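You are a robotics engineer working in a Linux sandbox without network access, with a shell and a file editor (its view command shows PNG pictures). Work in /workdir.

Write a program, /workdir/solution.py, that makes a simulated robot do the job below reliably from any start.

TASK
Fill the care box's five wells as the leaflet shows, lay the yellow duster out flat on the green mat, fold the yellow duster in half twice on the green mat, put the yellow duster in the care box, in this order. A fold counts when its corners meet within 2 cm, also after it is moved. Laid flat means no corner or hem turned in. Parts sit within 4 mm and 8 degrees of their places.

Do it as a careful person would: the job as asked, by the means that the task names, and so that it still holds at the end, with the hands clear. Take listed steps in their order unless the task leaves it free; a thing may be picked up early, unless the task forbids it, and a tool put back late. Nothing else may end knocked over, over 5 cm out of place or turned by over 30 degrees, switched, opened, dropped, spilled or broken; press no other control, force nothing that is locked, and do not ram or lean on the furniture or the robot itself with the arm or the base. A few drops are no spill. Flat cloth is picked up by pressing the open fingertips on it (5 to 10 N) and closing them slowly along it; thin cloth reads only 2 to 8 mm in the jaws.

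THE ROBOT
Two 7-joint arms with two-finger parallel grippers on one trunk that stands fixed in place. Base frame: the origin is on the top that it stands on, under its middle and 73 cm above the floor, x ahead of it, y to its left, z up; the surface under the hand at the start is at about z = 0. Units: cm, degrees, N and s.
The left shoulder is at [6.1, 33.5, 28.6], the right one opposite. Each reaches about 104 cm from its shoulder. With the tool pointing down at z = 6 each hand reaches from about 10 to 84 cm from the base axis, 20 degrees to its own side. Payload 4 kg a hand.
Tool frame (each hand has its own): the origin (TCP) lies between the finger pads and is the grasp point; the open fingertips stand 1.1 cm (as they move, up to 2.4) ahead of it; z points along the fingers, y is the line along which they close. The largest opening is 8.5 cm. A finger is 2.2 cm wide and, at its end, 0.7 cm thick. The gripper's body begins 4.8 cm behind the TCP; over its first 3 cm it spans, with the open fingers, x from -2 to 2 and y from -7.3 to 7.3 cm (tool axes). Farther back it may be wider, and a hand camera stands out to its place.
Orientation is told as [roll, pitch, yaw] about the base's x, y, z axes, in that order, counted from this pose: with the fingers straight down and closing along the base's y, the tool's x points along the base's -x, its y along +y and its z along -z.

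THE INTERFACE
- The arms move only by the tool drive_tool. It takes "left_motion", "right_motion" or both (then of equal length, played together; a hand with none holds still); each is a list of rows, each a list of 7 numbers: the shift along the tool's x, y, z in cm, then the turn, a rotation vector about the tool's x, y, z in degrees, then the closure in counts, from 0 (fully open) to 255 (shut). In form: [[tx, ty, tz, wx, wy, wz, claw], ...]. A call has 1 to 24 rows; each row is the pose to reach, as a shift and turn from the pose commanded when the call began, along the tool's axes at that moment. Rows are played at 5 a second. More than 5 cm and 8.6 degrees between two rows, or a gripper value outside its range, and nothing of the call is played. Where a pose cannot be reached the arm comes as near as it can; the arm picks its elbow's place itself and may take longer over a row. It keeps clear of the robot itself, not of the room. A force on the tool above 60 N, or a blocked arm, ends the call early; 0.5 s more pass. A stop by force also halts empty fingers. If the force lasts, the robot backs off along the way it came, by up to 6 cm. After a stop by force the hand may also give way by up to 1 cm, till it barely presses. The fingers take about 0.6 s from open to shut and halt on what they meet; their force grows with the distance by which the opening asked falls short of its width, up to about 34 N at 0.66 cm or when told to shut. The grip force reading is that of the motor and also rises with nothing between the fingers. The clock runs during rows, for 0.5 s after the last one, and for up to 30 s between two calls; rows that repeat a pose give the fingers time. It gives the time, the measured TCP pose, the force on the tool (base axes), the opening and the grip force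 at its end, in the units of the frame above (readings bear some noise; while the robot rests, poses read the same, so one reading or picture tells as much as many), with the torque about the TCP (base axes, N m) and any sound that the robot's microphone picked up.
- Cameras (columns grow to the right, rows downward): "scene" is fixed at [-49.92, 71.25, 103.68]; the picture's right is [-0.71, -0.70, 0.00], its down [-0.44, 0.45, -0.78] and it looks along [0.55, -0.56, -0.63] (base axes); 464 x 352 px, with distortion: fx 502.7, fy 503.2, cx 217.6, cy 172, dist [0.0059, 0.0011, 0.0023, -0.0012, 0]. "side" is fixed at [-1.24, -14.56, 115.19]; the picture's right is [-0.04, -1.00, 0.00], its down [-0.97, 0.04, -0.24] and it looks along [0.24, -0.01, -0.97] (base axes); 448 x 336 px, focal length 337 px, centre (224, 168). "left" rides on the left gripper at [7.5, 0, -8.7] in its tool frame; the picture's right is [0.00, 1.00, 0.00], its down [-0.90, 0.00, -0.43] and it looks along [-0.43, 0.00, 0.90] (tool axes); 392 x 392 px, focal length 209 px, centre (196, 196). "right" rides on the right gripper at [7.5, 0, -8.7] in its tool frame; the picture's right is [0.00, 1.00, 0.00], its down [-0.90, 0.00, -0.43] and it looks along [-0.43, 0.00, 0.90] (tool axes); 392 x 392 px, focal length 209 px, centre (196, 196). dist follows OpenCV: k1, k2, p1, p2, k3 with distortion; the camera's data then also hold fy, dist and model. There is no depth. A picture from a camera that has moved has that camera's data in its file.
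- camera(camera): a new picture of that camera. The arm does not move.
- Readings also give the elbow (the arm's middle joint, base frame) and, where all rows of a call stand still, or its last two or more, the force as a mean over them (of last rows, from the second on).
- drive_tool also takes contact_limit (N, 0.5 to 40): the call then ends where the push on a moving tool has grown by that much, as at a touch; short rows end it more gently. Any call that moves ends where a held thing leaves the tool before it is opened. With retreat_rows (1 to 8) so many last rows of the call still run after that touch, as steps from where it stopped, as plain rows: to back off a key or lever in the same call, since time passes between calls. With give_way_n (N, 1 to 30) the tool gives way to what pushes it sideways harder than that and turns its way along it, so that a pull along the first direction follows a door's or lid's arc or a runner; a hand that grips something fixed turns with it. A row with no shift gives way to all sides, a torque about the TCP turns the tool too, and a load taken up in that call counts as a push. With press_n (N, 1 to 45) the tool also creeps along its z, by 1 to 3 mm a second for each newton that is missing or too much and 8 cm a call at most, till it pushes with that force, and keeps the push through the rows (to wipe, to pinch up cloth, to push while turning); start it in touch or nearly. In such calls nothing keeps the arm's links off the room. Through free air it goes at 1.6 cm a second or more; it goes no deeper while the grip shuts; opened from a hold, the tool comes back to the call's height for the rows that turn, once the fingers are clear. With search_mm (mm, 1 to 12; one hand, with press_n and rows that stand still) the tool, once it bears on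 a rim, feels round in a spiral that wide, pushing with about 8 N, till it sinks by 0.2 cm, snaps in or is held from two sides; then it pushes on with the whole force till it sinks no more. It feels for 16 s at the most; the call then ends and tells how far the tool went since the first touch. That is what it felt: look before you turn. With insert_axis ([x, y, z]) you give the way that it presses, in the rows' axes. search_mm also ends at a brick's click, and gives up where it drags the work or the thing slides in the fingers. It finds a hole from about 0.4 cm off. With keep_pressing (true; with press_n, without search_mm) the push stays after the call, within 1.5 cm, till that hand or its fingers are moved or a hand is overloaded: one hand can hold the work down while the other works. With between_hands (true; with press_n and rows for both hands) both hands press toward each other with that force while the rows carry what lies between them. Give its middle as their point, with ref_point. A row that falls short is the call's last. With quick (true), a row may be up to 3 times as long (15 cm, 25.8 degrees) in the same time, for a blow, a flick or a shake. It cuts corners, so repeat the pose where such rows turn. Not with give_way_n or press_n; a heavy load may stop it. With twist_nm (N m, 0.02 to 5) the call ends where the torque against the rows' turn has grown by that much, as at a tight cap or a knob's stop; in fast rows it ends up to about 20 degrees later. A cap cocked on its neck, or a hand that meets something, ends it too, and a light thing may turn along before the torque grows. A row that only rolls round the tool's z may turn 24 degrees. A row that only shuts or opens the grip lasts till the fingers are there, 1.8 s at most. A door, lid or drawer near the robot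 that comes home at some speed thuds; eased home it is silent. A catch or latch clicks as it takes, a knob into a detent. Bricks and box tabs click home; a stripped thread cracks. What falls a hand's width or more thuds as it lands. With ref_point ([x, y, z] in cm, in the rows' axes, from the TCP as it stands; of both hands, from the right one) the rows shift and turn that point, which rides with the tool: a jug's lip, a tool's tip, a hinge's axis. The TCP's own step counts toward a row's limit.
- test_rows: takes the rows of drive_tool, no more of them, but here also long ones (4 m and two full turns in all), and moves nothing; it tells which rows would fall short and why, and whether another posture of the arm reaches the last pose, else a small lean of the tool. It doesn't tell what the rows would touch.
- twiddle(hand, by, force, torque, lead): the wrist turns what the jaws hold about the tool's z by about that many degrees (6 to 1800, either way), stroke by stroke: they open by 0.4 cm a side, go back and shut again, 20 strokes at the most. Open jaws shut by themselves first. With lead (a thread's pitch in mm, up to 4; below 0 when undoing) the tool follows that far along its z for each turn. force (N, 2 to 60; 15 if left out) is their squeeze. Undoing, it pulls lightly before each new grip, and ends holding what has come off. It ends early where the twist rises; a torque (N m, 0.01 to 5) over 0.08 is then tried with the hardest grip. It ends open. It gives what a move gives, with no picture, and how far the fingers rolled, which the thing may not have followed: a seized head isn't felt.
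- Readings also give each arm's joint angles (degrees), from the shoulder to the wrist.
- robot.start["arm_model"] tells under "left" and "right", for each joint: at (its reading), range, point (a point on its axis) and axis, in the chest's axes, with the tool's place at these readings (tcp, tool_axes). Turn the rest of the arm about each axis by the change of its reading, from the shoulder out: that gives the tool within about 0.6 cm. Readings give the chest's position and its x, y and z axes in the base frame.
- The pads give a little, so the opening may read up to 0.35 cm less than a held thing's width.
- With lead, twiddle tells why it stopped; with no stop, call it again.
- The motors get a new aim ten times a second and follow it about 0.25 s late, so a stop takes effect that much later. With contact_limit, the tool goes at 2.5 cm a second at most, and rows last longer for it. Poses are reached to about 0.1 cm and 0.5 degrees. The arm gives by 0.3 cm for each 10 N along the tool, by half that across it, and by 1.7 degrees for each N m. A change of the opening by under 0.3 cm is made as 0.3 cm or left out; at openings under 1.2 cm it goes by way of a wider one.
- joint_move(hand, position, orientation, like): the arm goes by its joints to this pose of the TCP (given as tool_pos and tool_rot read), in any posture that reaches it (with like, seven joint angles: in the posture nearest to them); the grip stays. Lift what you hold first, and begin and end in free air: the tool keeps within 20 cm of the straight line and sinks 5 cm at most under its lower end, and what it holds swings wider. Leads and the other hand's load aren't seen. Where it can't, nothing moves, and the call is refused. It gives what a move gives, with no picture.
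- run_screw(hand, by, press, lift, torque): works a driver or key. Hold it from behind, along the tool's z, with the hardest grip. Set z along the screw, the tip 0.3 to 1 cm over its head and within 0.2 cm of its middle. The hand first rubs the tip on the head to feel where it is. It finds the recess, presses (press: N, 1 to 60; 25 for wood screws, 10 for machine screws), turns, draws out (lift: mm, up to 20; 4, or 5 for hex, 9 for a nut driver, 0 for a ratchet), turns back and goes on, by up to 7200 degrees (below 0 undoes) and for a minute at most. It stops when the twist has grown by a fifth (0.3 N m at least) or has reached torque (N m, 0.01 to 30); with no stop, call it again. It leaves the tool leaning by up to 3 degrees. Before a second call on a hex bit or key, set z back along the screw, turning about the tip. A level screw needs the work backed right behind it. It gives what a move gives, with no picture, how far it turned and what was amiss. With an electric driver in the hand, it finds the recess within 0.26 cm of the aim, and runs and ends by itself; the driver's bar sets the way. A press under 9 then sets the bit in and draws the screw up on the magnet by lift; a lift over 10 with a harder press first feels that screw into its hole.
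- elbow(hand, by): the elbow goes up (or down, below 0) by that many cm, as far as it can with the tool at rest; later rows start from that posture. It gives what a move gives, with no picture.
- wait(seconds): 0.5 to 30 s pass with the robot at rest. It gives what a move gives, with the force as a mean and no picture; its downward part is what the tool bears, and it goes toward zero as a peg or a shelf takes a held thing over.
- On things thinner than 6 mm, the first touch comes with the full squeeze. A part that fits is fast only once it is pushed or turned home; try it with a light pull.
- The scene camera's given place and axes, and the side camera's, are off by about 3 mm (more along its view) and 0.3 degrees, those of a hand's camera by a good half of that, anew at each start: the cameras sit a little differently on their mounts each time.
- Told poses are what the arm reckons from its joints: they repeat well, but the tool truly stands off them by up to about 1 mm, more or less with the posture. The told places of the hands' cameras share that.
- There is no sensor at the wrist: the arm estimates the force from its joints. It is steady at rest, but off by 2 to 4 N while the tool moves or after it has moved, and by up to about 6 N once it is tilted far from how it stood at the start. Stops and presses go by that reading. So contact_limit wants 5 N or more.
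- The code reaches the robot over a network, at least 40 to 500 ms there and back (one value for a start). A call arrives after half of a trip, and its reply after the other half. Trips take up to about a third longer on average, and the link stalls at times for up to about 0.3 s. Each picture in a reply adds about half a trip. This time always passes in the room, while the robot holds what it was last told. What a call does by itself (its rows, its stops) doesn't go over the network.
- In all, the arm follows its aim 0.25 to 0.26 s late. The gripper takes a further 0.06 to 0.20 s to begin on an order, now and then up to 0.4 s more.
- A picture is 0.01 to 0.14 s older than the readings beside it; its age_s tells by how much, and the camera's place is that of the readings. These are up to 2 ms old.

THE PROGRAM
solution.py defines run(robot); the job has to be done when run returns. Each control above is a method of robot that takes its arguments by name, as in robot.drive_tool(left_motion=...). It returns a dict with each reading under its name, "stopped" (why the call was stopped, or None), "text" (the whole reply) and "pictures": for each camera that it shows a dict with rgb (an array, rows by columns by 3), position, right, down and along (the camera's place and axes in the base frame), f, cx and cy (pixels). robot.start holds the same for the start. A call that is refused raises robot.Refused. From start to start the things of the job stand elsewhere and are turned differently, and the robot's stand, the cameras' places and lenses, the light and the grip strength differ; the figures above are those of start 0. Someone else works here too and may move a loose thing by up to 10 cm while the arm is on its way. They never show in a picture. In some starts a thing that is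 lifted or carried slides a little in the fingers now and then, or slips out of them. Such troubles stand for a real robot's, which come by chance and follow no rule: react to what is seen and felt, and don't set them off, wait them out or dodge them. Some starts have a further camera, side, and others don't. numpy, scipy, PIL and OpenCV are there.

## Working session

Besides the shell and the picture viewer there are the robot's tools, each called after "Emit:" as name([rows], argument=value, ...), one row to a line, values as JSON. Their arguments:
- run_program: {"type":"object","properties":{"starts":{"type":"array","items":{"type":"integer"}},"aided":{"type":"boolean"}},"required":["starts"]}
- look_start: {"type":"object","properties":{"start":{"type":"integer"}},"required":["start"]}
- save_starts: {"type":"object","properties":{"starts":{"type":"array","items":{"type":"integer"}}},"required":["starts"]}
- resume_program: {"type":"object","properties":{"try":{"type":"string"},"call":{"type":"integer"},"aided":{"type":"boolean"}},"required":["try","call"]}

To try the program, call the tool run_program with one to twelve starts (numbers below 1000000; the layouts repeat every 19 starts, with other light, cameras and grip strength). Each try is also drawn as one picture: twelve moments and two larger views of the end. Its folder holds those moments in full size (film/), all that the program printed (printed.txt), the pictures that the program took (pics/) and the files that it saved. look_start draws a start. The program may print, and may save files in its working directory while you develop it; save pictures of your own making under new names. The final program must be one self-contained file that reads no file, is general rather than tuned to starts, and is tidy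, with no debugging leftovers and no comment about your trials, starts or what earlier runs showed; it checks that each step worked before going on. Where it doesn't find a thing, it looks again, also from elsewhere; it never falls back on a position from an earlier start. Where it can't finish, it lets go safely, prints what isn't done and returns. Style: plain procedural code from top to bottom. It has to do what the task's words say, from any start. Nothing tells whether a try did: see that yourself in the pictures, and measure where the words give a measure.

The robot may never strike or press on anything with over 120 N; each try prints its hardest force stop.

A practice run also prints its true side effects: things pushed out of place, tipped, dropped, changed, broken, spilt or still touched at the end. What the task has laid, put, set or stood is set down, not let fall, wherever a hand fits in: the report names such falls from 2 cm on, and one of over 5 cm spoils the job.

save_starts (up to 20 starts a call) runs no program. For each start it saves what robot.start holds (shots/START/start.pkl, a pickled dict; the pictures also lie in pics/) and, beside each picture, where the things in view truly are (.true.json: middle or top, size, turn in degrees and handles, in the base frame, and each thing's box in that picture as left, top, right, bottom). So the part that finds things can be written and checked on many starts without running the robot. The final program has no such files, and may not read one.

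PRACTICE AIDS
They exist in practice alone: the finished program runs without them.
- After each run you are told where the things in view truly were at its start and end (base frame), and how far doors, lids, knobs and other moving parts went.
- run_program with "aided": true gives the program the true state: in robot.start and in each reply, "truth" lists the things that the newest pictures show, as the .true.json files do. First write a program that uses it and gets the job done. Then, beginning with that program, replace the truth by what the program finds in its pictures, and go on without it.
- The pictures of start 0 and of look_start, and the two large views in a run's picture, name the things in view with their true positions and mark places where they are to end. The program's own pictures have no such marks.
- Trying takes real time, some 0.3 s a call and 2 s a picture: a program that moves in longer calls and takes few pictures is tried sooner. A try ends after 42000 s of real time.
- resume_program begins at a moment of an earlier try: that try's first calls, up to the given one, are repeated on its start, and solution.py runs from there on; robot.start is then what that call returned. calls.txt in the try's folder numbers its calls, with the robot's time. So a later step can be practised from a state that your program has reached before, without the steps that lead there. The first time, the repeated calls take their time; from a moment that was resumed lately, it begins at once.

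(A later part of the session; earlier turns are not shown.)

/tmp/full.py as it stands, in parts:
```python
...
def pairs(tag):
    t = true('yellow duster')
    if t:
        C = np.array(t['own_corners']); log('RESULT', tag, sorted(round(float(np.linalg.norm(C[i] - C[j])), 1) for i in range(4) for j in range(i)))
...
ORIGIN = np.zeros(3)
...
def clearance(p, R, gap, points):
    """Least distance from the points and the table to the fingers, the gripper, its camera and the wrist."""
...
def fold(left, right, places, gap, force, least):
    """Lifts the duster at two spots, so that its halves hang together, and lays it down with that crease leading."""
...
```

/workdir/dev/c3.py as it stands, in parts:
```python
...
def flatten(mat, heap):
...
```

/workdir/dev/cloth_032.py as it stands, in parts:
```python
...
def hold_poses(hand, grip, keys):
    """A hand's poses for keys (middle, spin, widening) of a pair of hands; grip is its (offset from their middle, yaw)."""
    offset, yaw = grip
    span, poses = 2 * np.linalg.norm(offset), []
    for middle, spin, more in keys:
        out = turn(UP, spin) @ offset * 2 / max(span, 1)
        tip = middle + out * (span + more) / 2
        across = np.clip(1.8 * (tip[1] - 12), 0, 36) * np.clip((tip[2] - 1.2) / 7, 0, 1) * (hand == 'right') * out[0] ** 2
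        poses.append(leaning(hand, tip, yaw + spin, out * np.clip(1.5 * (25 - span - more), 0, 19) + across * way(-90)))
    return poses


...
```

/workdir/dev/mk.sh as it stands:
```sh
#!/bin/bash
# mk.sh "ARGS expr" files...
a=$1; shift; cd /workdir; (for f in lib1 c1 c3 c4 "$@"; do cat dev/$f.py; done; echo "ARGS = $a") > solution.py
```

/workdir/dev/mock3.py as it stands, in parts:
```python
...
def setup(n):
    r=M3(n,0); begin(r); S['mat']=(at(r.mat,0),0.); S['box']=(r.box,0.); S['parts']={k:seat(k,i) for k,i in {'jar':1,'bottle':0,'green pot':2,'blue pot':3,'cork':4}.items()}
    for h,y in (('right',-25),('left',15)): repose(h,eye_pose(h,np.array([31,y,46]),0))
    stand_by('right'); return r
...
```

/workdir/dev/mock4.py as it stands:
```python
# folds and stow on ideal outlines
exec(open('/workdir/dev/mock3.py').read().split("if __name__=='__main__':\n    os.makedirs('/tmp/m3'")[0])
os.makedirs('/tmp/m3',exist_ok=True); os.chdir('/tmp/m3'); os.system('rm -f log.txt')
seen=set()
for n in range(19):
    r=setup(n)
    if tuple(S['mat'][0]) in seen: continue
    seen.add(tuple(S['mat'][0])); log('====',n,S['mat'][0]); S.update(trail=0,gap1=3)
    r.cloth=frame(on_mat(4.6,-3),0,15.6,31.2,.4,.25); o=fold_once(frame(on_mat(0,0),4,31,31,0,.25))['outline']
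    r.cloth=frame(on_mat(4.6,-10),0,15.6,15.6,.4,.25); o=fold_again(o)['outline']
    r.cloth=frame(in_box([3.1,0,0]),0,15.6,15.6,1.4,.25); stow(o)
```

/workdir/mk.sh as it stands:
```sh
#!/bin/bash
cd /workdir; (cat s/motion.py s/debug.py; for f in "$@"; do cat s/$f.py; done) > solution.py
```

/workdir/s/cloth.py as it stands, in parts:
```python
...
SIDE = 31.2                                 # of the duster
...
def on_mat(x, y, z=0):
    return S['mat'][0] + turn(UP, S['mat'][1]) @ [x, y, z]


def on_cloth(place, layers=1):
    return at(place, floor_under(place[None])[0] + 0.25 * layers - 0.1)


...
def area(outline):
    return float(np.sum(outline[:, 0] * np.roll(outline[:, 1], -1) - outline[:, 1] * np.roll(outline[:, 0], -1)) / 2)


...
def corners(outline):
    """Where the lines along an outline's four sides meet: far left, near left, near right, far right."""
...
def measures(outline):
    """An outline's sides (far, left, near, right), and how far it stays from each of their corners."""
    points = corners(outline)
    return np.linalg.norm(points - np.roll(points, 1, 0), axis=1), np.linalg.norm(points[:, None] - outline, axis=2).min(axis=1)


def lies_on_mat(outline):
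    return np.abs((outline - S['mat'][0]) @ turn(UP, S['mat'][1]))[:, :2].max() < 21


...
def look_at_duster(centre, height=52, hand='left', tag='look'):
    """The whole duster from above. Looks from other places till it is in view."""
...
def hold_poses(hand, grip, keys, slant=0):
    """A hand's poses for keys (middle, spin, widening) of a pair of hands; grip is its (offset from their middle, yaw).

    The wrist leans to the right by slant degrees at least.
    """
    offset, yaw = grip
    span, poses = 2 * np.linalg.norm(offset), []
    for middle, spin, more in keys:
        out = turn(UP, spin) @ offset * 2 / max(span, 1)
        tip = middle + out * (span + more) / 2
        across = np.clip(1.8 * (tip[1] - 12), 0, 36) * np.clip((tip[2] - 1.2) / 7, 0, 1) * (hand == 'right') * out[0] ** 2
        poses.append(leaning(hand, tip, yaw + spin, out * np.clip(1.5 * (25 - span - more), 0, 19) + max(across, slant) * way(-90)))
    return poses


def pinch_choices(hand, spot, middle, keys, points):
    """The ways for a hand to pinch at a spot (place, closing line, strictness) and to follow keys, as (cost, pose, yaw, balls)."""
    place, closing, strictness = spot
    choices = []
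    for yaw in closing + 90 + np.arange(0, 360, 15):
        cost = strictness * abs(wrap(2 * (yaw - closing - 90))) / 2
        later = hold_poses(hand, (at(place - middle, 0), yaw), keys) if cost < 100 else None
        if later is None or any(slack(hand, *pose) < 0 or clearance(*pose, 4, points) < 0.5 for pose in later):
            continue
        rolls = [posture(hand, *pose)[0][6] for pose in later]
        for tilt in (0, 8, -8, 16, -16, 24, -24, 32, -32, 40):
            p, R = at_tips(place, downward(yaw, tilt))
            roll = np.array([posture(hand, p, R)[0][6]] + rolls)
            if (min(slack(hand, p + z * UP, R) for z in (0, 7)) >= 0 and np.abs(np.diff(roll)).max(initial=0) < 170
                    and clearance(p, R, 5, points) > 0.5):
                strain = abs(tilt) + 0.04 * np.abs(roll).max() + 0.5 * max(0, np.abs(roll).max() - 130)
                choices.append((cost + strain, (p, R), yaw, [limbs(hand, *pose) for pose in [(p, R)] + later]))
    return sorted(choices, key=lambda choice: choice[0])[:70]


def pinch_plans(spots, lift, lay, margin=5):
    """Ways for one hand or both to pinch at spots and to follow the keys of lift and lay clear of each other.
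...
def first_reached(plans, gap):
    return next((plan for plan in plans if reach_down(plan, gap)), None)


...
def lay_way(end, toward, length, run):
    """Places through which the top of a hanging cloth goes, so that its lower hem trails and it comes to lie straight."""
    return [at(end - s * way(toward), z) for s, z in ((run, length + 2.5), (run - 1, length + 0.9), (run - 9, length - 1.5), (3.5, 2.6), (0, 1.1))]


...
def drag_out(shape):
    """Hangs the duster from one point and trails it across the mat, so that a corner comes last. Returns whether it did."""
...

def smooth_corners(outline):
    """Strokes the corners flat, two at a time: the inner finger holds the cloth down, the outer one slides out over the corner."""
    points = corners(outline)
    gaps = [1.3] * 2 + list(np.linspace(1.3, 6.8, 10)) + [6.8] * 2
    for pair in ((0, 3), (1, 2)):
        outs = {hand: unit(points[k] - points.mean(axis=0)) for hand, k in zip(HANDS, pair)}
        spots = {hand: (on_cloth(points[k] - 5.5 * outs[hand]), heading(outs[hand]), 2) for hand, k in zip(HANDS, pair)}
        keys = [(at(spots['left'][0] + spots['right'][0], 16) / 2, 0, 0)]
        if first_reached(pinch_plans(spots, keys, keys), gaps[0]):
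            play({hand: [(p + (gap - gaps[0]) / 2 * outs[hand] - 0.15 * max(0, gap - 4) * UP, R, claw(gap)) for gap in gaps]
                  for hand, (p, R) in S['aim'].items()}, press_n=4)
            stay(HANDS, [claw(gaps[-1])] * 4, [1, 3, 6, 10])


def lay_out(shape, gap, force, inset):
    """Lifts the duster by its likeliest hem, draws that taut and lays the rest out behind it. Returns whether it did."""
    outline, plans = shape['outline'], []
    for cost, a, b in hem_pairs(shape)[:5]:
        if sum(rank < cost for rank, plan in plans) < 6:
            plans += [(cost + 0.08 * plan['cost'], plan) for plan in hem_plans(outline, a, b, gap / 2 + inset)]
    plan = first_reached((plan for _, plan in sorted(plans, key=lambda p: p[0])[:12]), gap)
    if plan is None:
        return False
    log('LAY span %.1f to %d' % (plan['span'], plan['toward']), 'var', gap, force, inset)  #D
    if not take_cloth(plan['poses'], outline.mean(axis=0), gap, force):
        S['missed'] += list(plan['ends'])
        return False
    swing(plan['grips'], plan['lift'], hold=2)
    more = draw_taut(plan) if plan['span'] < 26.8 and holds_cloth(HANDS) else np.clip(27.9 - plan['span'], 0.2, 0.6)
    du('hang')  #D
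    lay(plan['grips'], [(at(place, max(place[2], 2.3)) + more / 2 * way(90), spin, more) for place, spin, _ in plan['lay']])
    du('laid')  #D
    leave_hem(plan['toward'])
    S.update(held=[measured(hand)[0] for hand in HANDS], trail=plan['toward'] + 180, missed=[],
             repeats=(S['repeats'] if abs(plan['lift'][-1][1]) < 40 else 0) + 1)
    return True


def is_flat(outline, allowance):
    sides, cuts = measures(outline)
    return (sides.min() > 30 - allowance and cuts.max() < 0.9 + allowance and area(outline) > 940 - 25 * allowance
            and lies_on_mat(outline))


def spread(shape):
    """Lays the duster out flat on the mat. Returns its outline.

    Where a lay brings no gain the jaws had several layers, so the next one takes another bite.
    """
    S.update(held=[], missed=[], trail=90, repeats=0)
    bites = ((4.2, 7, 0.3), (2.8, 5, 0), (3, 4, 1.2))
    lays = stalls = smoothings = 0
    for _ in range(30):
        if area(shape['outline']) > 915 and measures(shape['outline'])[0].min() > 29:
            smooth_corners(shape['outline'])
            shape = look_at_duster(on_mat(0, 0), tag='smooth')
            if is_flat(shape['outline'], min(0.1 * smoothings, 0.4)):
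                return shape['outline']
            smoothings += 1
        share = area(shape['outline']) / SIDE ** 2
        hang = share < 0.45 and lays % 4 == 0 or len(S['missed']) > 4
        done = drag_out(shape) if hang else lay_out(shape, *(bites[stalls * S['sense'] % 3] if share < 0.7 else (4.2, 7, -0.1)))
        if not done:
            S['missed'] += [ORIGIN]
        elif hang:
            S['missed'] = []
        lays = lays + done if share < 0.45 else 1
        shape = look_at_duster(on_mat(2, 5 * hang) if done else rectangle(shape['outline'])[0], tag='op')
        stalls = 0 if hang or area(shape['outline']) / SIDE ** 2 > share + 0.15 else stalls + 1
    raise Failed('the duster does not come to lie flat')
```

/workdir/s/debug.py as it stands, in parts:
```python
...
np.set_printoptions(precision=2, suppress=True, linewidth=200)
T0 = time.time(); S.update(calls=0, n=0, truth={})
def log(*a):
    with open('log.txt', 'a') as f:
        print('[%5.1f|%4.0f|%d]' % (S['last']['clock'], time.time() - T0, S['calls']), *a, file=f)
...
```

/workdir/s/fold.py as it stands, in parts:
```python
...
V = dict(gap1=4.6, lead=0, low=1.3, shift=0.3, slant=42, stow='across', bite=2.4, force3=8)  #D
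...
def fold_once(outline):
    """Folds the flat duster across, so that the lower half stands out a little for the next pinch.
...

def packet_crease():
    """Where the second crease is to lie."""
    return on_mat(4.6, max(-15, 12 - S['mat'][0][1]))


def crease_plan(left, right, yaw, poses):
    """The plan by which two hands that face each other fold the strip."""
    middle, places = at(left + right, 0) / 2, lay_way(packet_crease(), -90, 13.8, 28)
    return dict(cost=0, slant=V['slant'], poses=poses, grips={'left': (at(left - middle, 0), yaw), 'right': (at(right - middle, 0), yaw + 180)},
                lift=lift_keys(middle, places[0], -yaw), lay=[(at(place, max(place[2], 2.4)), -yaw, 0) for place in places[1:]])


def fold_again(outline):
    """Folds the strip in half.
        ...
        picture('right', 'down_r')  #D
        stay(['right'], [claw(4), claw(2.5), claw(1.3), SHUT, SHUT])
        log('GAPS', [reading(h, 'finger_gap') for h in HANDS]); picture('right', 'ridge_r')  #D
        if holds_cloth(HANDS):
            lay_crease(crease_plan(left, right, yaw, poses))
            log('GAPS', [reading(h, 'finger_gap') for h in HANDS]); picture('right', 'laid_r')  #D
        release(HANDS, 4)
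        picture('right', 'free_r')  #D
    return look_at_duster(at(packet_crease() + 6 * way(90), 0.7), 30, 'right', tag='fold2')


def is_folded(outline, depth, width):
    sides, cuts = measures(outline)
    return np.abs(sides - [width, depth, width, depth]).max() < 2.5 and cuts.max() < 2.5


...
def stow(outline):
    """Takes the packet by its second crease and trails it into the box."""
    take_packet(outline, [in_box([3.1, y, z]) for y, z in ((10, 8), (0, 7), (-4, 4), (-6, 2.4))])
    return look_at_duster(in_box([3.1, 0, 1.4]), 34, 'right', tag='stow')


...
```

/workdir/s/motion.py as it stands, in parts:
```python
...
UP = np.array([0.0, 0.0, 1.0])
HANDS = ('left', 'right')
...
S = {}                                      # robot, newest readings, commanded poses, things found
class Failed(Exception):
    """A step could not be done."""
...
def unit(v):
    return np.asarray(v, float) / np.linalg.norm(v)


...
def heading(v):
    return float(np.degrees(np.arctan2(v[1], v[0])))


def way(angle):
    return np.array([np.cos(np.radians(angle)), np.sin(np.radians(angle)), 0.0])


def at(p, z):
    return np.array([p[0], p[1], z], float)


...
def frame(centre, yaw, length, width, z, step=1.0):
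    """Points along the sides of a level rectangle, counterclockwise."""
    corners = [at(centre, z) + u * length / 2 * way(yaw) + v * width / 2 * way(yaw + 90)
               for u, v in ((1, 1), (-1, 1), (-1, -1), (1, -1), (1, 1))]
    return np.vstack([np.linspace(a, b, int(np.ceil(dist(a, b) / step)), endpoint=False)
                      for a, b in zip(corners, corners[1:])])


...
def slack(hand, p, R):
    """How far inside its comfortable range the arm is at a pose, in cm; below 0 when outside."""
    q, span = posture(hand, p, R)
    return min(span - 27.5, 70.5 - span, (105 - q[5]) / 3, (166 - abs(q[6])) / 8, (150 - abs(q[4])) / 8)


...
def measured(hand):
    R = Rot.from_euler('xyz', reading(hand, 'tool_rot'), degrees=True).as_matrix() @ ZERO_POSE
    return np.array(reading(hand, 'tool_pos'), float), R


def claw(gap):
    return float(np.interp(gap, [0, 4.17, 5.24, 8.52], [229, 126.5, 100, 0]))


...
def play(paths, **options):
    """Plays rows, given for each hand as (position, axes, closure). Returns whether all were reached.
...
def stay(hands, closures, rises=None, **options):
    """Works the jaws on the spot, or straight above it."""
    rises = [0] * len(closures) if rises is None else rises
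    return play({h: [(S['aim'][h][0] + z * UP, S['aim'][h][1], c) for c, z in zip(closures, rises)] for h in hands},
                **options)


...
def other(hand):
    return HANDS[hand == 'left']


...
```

```bash
cd /workdir; python3 - <<'E'
p='s/cloth.py'; s=open(p).read()
s=s.replace("    The wrist leans to the right by slant degrees at least.","    The right wrist leans to the right by slant degrees at least.")
s=s.replace("""        across = np.clip(1.8 * (tip[1] - 12), 0, 36) * np.clip((tip[2] - 1.2) / 7, 0, 1) * (hand == 'right') * out[0] ** 2
""","""        across = max(slant, np.clip(1.8 * (tip[1] - 12), 0, 36) * np.clip((tip[2] - 1.2) / 7, 0, 1) * out[0] ** 2) * (hand == 'right')
""").replace("max(across, slant) * way(-90)","across * way(-90)")
a=s.index("def smooth_corners"); b=s.index("def lay_out")
s=s[:a]+'''def touch_corners(points, pair, inset):
    """Sets the fingertips of both hands just above two corners, along the diagonals. Returns the ways outward, or None."""
    outs = {hand: unit(points[k] - points.mean(axis=0)) for hand, k in zip(HANDS, pair)}
    spots = {hand: (on_cloth(points[k] - inset * outs[hand]), heading(outs[hand]), 2) for hand, k in zip(HANDS, pair)}
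    keys = [(at(spots['left'][0] + spots['right'][0], 16) / 2, 0, 0)]
    return outs if first_reached(pinch_plans(spots, keys, keys), 1.3) else None


def stroke(outs, force):
    """Opens the pressed fingers so that the inner one stays and the outer one slides out over the corner."""
    gaps = [1.3] * 2 + list(np.linspace(1.3, 6.8, 10)) + [6.8] * 2
    play({hand: [(S['aim'][hand][0] + (gap - 1.3) / 2 * out - 0.15 * max(0, gap - 4) * UP, S['aim'][hand][1], claw(gap))
                 for gap in gaps] for hand, out in outs.items()}, press_n=force)


def wipe(shifts, force):
    """Slides the pressed fingertips along the table."""
    count = int(max(np.linalg.norm(shift) for shift in shifts.values()) / 0.6) + 2
    play({hand: [(S['aim'][hand][0] + f * shift, S['aim'][hand][1], S['claw'][hand]) for f in (0, 0, *np.linspace(0, 1, count), 1)]
          for hand, shift in shifts.items()}, press_n=force)


def lift_off():
    play({hand: [(measured(hand)[0] + z * UP, R, S['claw'][hand]) for z in (1, 3, 6, 10)] for hand, (p, R) in S['aim'].items()})


def smooth_corners(outline):
    """Strokes the corners flat, two at a time."""
    for pair in ((0, 3), (1, 2)):
        outs = touch_corners(corners(outline), pair, 5.5)
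        if outs:
            stroke(outs, 4)
            lift_off()


def turn_out(outline, index):
    """Wipes a corner outward while the other hand holds down the next one."""
    pair = (0, 3) if index in (0, 3) else (1, 2)
    outs, hand = touch_corners(corners(outline), pair, 6), HANDS[pair.index(index)]
    if outs:
        stay([other(hand)], [claw(1.3)] * 5, press_n=15, keep_pressing=True)
        wipe({hand: 7 * outs[hand]}, 6)
        lift_off()


def slide_onto_mat(outline):
    """Draws the flat duster to the middle of the mat by its two leading corners."""
    shift = S['mat'][0] - corners(outline).mean(axis=0)
    if touch_corners(corners(outline), (0, 3) if shift[0] > 0 else (1, 2), 4):
        wipe({hand: shift for hand in HANDS}, 5)
        lift_off()


'''+s[b:]
a=s.index("def is_flat"); 
s=s[:a]+'''def flatten(shape, allowance):
    """Smooths a duster that is nearly flat, and mends what little is left. Returns how it lies then and whether that will do."""
    smooth_corners(shape['outline'])
    for attempt in range(4):
        shape = look_at_duster(on_mat(0, 0), tag='smooth')
        outline = shape['outline']
        sides, cuts = measures(outline)
        if sides.min() < 29.8 - allowance or area(outline) < 930 - 25 * allowance:
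            break
        if cuts.max() < 0.9 + allowance and lies_on_mat(outline):
            return shape, True
        if attempt < 3 and cuts.max() < 0.9 + allowance:
            log('SLIDE')  #D
            slide_onto_mat(outline)
        elif attempt < 2:
            log('TURN OUT', cuts.argmax())  #D
            turn_out(outline, cuts.argmax())
        else:
            break
    return shape, False


def spread(shape):
    """Lays the duster out flat on the mat. Returns its outline.

    Where a lay brings no gain the jaws had several layers, so the next one takes another bite.
    """
    S.update(held=[], missed=[], trail=90, repeats=0)
    bites = ((4.2, 7, 0.3), (2.8, 5, 0), (3, 4, 1.2))
    lays = stalls = smoothings = 0
    for _ in range(24):
        if area(shape['outline']) > 905 and measures(shape['outline'])[0].min() > 28.5:
            shape, flat = flatten(shape, min(0.15 * smoothings, 0.6))
            if flat:
                return shape['outline']
            smoothings += 1
        if time.time() - T0 > LIMIT: raise Failed('time')  #D
        share = area(shape['outline']) / SIDE ** 2
        hang = share < 0.45 and lays % 4 == 0 or len(S['missed']) > 4
        done = drag_out(shape) if hang else lay_out(shape, *(bites[stalls * S['sense'] % 3] if share < 0.7 else (4.2, 7, -0.1)))
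'''+s[s.index("        if not done:\n            S['missed'] += [ORIGIN]"):]
open(p,'w').write(s)
p='s/fold.py'; s=open(p).read()
s=s.replace('''def packet_crease():
    """Where the second crease is to lie."""
    return on_mat(4.6, max(-15, 12 - S['mat'][0][1]))


''','').replace("lay_way(packet_crease(), -90, 13.8, 28)","lay_way(on_mat(4.6, -10), -90, 13.8, 26)").replace("at(packet_crease() + 6 * way(90), 0.7)","on_mat(4.6, -4, 0.7)")
open(p,'w').write(s)
E
sed -i 's/^T0 = time.time();/LIMIT = 4300; T0 = time.time();/' s/debug.py; tail -25 s/cloth.py
```

```text
    Where a lay brings no gain the jaws had several layers, so the next one takes another bite.
    """
    S.update(held=[], missed=[], trail=90, repeats=0)
    bites = ((4.2, 7, 0.3), (2.8, 5, 0), (3, 4, 1.2))
    lays = stalls = smoothings = 0
    for _ in range(24):
        if area(shape['outline']) > 905 and measures(shape['outline'])[0].min() > 28.5:
            shape, flat = flatten(shape, min(0.15 * smoothings, 0.6))
            if flat:
                return shape['outline']
            smoothings += 1
        if time.time() - T0 > LIMIT: raise Failed('time')  #D
        share = area(shape['outline']) / SIDE ** 2
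        hang = share < 0.45 and lays % 4 == 0 or len(S['missed']) > 4
        done = drag_out(shape) if hang else lay_out(shape, *(bites[stalls * S['sense'] % 3] if share < 0.7 else (4.2, 7, -0.1)))
        if not done:
            S['missed'] += [ORIGIN]
        elif hang:
            S['missed'] = []
        lays = lays + done if share < 0.45 else 1
        shape = look_at_duster(on_mat(2, 5 * hang) if done else rectangle(shape['outline'])[0], tag='op')
        stalls = 0 if hang or area(shape['outline']) / SIDE ** 2 > share + 0.15 else stalls + 1
    raise Failed('the duster does not come to lie flat')
```

```bash
cd /workdir; python3 - <<'E'
p='s/cloth.py'; s=open(p).read()
a=s.index("def touch_corners"); b=s.index("def flatten")
s=s[:a]+'''def touch(outline, picks):
    """Sets each hand's fingertips just above a diagonal, as (corner, inset) tells. Returns the ways outward, or None."""
    points = corners(outline)
    outs = {hand: unit(points[k] - points.mean(axis=0)) for hand, (k, inset) in zip(HANDS, picks)}
    spots = {hand: (on_cloth(points[k] - inset * outs[hand]), heading(outs[hand]), 2 if inset < 10 else 0)
             for hand, (k, inset) in zip(HANDS, picks)}
    keys = [(at(spots['left'][0] + spots['right'][0], 16) / 2, 0, 0)]
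    return outs if first_reached(pinch_plans(spots, keys, keys), 1.3) else None


def wipe(shifts, force, widening=0):
    """Slides the pressed fingertips along the table, and lifts both hands off."""
    shares = [0, 0, *np.linspace(0, 1, 10), 1, 1]
    play({hand: [(S['aim'][hand][0] + f * shift - 0.15 * max(0, f * widening - 2.7) * UP, S['aim'][hand][1], claw(1.3 + f * widening))
                 for f in shares] for hand, shift in shifts.items()}, press_n=force)
    play({hand: [(measured(hand)[0] + z * UP, R, S['claw'][hand]) for z in (1, 3, 6, 10)] for hand, (p, R) in S['aim'].items()})


def smooth_corners(outline):
    """Strokes the corners flat, two at a time: the inner finger stays, the outer one slides out over the corner."""
    for pair in ((0, 3), (1, 2)):
        outs = touch(outline, [(k, 5.5) for k in pair])
        if outs:
            wipe({hand: 2.75 * out for hand, out in outs.items()}, 4, 5.5)


def turn_out(outline, index):
    """Wipes a corner outward while the other hand holds down the middle."""
    hand = HANDS[index // 2]
    outs = touch(outline, [(index, 6 if either == hand else 25) for either in HANDS])
    if outs:
        stay([other(hand)], [claw(1.3)] * 5, press_n=15, keep_pressing=True)
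        wipe({hand: 7 * outs[hand]}, 6)


def slide_onto_mat(outline):
    """Draws the flat duster to the middle of the mat by its two leading corners."""
    shift = S['mat'][0] - corners(outline).mean(axis=0)
    if touch(outline, [(k, 4) for k in ((0, 3) if shift[0] > 0 else (1, 2))]):
        wipe({hand: shift for hand in HANDS}, 5)


'''+s[b:]
open(p,'w').write(s)
E
cat > s/x9.py <<'E'


def put_duster_away():
    shape = look_at_duster(on_mat(-8, 33), 46, tag='heap')
    n = int(round(S['robot'].start['right_tool_pos'][0] * 100)) // 4
    while True:
        outline = spread(shape)
        log('RESULT flat')
        n += 1; V['shift'] = (0, 0.25, 0.5)[n % 3]; log('VAR', V['shift'])
        shape = fold_once(outline)
        pairs('fold1')
        if not is_folded(shape['outline'], SIDE / 2, SIDE):
            continue
        shape = fold_again(shape['outline'])
        pairs('fold2')
        if is_folded(shape['outline'], SIDE / 2, SIDE / 2):
            shape = stow(shape['outline'])
            pairs('stow')
        if time.time() - T0 > LIMIT - 1500: return
E
cat > dev/mock7.py <<'E'
exec(open('/workdir/dev/mock3.py').read().split("if __name__=='__main__':\n    os.makedirs('/tmp/m3'")[0])
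os.makedirs('/tmp/m3',exist_ok=True); os.chdir('/tmp/m3'); os.system('rm -f log.txt')
seen=set()
for n in range(19):
    r=setup(n)
    if tuple(S['mat'][0]) in seen: continue
    seen.add(tuple(S['mat'][0])); log('====',n,S['mat'][0]); S.update(trail=0,gap1=3)
    for c in ((3,4),(-3,-4)):
        o=frame(on_mat(*c),4,31,31,0,.25)
        for k in range(4):
            c0=S['calls']; turn_out(o,k); print(n,k,S['calls']-c0,end=' | ')
        c0=S['calls']; slide_onto_mat(o); print('slide',S['calls']-c0,end=' '); c0=S['calls']; smooth_corners(o); print('smooth',S['calls']-c0)
E
./mk.sh vision places models parts cloth fold main; python3 dev/mock7.py 2>&1 | tail -40;  python3 dev/mock4.py 2>&1 | grep -v ROOM | tail;  grep -c GRIPS /tmp/m3/log.txt; grep -e TEST -e SHORT -e REFU /tmp/m3/log.txt | head
```

```text
4 0 6 | 4 1 6 | 4 2 6 | 4 3 6 | reach left [26.3 45.7  3. ] t 103.10000000000076
reach left [26.  45.3  3. ] t 103.30000000000076
reach left [26.  45.3  3. ] t 103.50000000000077
reach left [26.  45.3  3. ] t 103.70000000000077
reach left [26.  45.3  4.1] t 107.60000000000082
reach left [26.  45.3  6.1] t 107.80000000000082
slide 5 smooth 10
4 0 6 | 4 1 6 | 4 2 6 | 4 3 6 | reach right [53.  21.7  9.2] t 234.79999999999657
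reach right [53.  21.7 13.2] t 234.99999999999656
slide 5 reach right [52.8 20.6 16.2] t 237.89999999999645
smooth 10
9 0 6 | 9 1 6 | 9 2 6 | 9 3 6 | slide 5 smooth 10
9 0 6 | 9 1 6 | 9 2 6 | 9 3 6 | slide 5 smooth 10
13 0 6 | 13 1 6 | 13 2 6 | 13 3 6 | slide 5 smooth 10
13 0 6 | reach left [16.4 29.2  3.2] t 178.89999999999887
reach left [15.8 29.7  3.2] t 179.09999999999886
reach left [15.2 30.2  3.2] t 179.29999999999885
reach left [15.2 30.2  3.2] t 179.49999999999883
reach left [15.2 30.2  3.2] t 179.69999999999882
reach left [15.3 30.3  4.4] t 180.79999999999882
reach left [15.3 30.3  6.4] t 180.9999999999988
reach left [15.3 30.3  9.4] t 181.1999999999988
13 1 6 | 13 2 6 | 13 3 6 | slide 5 smooth 10
17 0 6 | reach left [26.6 36.8  3.1] t 50.100000000000136
reach left [26.  37.3  3.1] t 50.30000000000014
reach left [25.4 37.8  3.1] t 50.50000000000014
reach left [25.4 37.8  3.1] t 50.700000000000145
reach left [25.4 37.8  3.1] t 50.90000000000015
reach left [25.4 37.8  4.3] t 52.00000000000015
17 1 6 | 17 2 6 | 17 3 6 | slide 5 smooth 10
17 0 6 | reach left [21.6 28.7  3.2] t 177.89999999999893
reach left [21.  29.2  3.2] t 178.09999999999891
reach left [20.4 29.7  3.2] t 178.2999999999989
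reach left [19.8 30.3  3.2] t 178.4999999999989
reach left [19.8 30.3  3.2] t 178.69999999999888
reach left [19.8 30.3  3.2] t 178.89999999999887
reach left [19.9 30.3  4.4] t 179.99999999999886
reach left [19.9 30.3  6.4] t 180.19999999999885
reach left [19.9 30.3  9.4] t 180.39999999999884
17 1 6 | 17 2 6 | 17 3 6 | slide 5 smooth 10
21
```

```bash
cd /workdir; python3 - <<'E'
p='s/cloth.py'; s=open(p).read()
s=s.replace('''    """The ways for a hand to pinch at a spot (place, closing line, strictness) and to follow keys, as (cost, pose, yaw, balls)."""
    place, closing, strictness = spot''','''    """The ways, as (cost, pose, yaw, balls), for a hand to pinch at a spot and to follow keys.

    A spot is a place, a closing line, how strictly that is meant, and any shifts that the hand is to make there.
    """
    place, closing, strictness, *shifts = spot''')
s=s.replace('''            if (min(slack(hand, p + z * UP, R) for z in (0, 7)) >= 0 and np.abs(np.diff(roll)).max(initial=0) < 170
                    and clearance(p, R, 5, points) > 0.5):''','''            if (np.abs(np.diff(roll)).max(initial=0) < 170
                    and all(min(slack(hand, p + shift + z * UP, R) for z in (0, 7)) >= 0 and clearance(p + shift, R, 5, points) > 0.5
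                            for shift in [ORIGIN] + shifts)):''')
a=s.index("def touch("); b=s.index("def flatten")
s=s[:a]+'''def touch(strokes):
    """Sets each hand's fingertips just above the start of its stroke (place, shift). Returns whether it did."""
    spots = {hand: (on_cloth(place), heading(shift), 2 * shift.any(), shift) for hand, (place, shift) in strokes.items()}
    keys = [(at(spots['left'][0] + spots['right'][0], 16) / 2, 0, 0)]
    return bool(first_reached(pinch_plans(spots, keys, keys), 1.3))


def wipe(strokes, force, widening=0):
    """Slides the pressed fingertips along their strokes, and lifts both hands off."""
    shares = [0, 0, *np.linspace(0, 1, 10), 1, 1]
    play({hand: [(S['aim'][hand][0] + f * shift - 0.15 * max(0, f * widening - 2.7) * UP, S['aim'][hand][1], claw(1.3 + f * widening))
                 for f in shares] for hand, (_, shift) in strokes.items()}, press_n=force)
    play({hand: [(measured(hand)[0] + z * UP, R, S['claw'][hand]) for z in (1, 3, 6, 10)] for hand, (p, R) in S['aim'].items()})


def corner_stroke(outline, index, inset, length):
    points = corners(outline)
    out = unit(points[index] - points.mean(axis=0))
    return points[index] - inset * out, length * out


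def smooth_corners(outline):
    """Strokes the corners flat, two at a time: the inner finger stays, the outer one slides out over the corner."""
    for pair in ((0, 3), (1, 2)):
        strokes = {hand: corner_stroke(outline, k, 5.5, 2.75) for hand, k in zip(HANDS, pair)}
        if touch(strokes):
            wipe(strokes, 4, 5.5)


def turn_out(outline, index):
    """Wipes a corner outward while the other hand holds down the middle."""
    hand = HANDS[index // 2]
    strokes = {either: corner_stroke(outline, index, *((6, 7) if either == hand else (25, 0))) for either in HANDS}
    if touch(strokes):
        stay([other(hand)], [claw(1.3)] * 5, press_n=15, keep_pressing=True)
        wipe({hand: strokes[hand]}, 6)


def slide_onto_mat(outline):
    """Draws the flat duster to the middle of the mat by its two leading corners."""
    shift = S['mat'][0] - corners(outline).mean(axis=0)
    strokes = {hand: (corner_stroke(outline, k, 4, 0)[0], shift) for hand, k in zip(HANDS, (0, 3) if shift[0] > 0 else (1, 2))}
    if touch(strokes):
        wipe(strokes, 5)


'''+s[b:]
open(p,'w').write(s)
E
./mk.sh vision places models parts cloth fold main; python3 dev/mock7.py 2>&1 | tail -30; grep GRIPS /tmp/m3/log.txt | sed -n 1,14p | cut -c1-150
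```

```text
0 0 6 | 0 1 6 | 0 2 6 | 0 3 6 | slide 5 smooth 10
0 0 6 | 0 1 6 | 0 2 6 | 0 3 6 | slide 5 smooth 10
1 0 6 | 1 1 6 | 1 2 6 | 1 3 6 | slide 5 smooth 10
1 0 6 | 1 1 6 | 1 2 6 | 1 3 6 | slide 5 smooth 10
2 0 6 | 2 1 6 | 2 2 6 | 2 3 6 | slide 5 smooth 10
2 0 6 | 2 1 6 | 2 2 6 | 2 3 6 | slide 5 smooth 10
4 0 6 | 4 1 6 | 4 2 6 | 4 3 6 | slide 5 smooth 10
4 0 6 | 4 1 6 | 4 2 6 | 4 3 0 | slide 6 smooth 10
9 0 6 | 9 1 6 | 9 2 6 | 9 3 6 | slide 5 smooth 10
9 0 6 | 9 1 6 | 9 2 6 | 9 3 6 | slide 5 smooth 10
13 0 6 | 13 1 6 | 13 2 6 | 13 3 6 | slide 5 smooth 10
13 0 6 | 13 1 0 | 13 2 6 | 13 3 6 | slide 5 smooth 10
17 0 6 | 17 1 6 | 17 2 6 | 17 3 6 | slide 5 smooth 10
17 0 6 | 17 1 6 | 17 2 6 | 17 3 6 | slide 5 smooth 10
[ 18.5|   1|6] GRIPS [52.94 24.52  0.35] [40.48 10.18  0.35] cost 3 spin 0 (-41, 0) (15, 0)
[ 35.6|   1|12] GRIPS [30.48 22.94  0.8 ] [44.82 10.48  0.35] cost 27 spin 0 (49, -24) (45, 0)
[ 53.9|   2|18] GRIPS [44.52 14.82  0.35] [32.06  0.48  0.35] cost 4 spin 0 (-15, 0) (139, 0)
[ 72.2|   2|24] GRIPS [40.18 14.52  0.35] [54.52  2.06  0.35] cost 2 spin 0 (0, 0) (49, 0)
[ 90.1|   3|30] GRIPS [28.98 24.26  0.5 ] [30.74 -1.02  0.35] cost 12 spin 0 (-37, -8) (-37, 0)
[108.9|   3|35] GRIPS [53.27 24.89  0.35] [54.89  1.73  0.35] cost 2 spin 0 (-41, 0) (49, 0)
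[127.7|   3|40] GRIPS [30.11 23.27  0.65] [31.73  0.11  0.35] cost 22 spin 0 (49, -16) (139, 0)
[146.5|   4|45] GRIPS [46.94 16.52  0.35] [34.48  2.18  0.35] cost 3 spin 0 (-41, 0) (15, 0)
[166.4|   4|51] GRIPS [24.48 14.94  0.93] [38.82  2.48  0.35] cost 65 spin 0 (-116, -32) (45, 0)
[183.9|   5|57] GRIPS [38.52  6.82  0.35] [26.06 -7.52  0.65] cost 20 spin 0 (-30, 0) (139, -16)
[202.2|   5|63] GRIPS [34.18  6.52  0.5 ] [48.52 -5.94  0.93] cost 72 spin 0 (-45, 8) (64, -32)
[219.3|   6|69] GRIPS [48.26 18.02  0.35] [50.02 -7.26  0.35] cost 5 spin 0 (-37, 0) (143, 0)
[238.1|   6|74] GRIPS [47.27 16.89  0.35] [48.89 -6.27  0.35] cost 2 spin 0 (-41, 0) (49, 0)
[257.3|   6|79] GRIPS [24.11 15.27  0.93] [25.73 -7.89  0.35] cost 39 spin 0 (49, -32) (139, 0)
```

```bash
cd /workdir; ./mk.sh vision places models parts cloth fold x3 x9 main; python3 -c "import ast;ast.parse(open('solution.py').read())"
```

```text
(no output)
```

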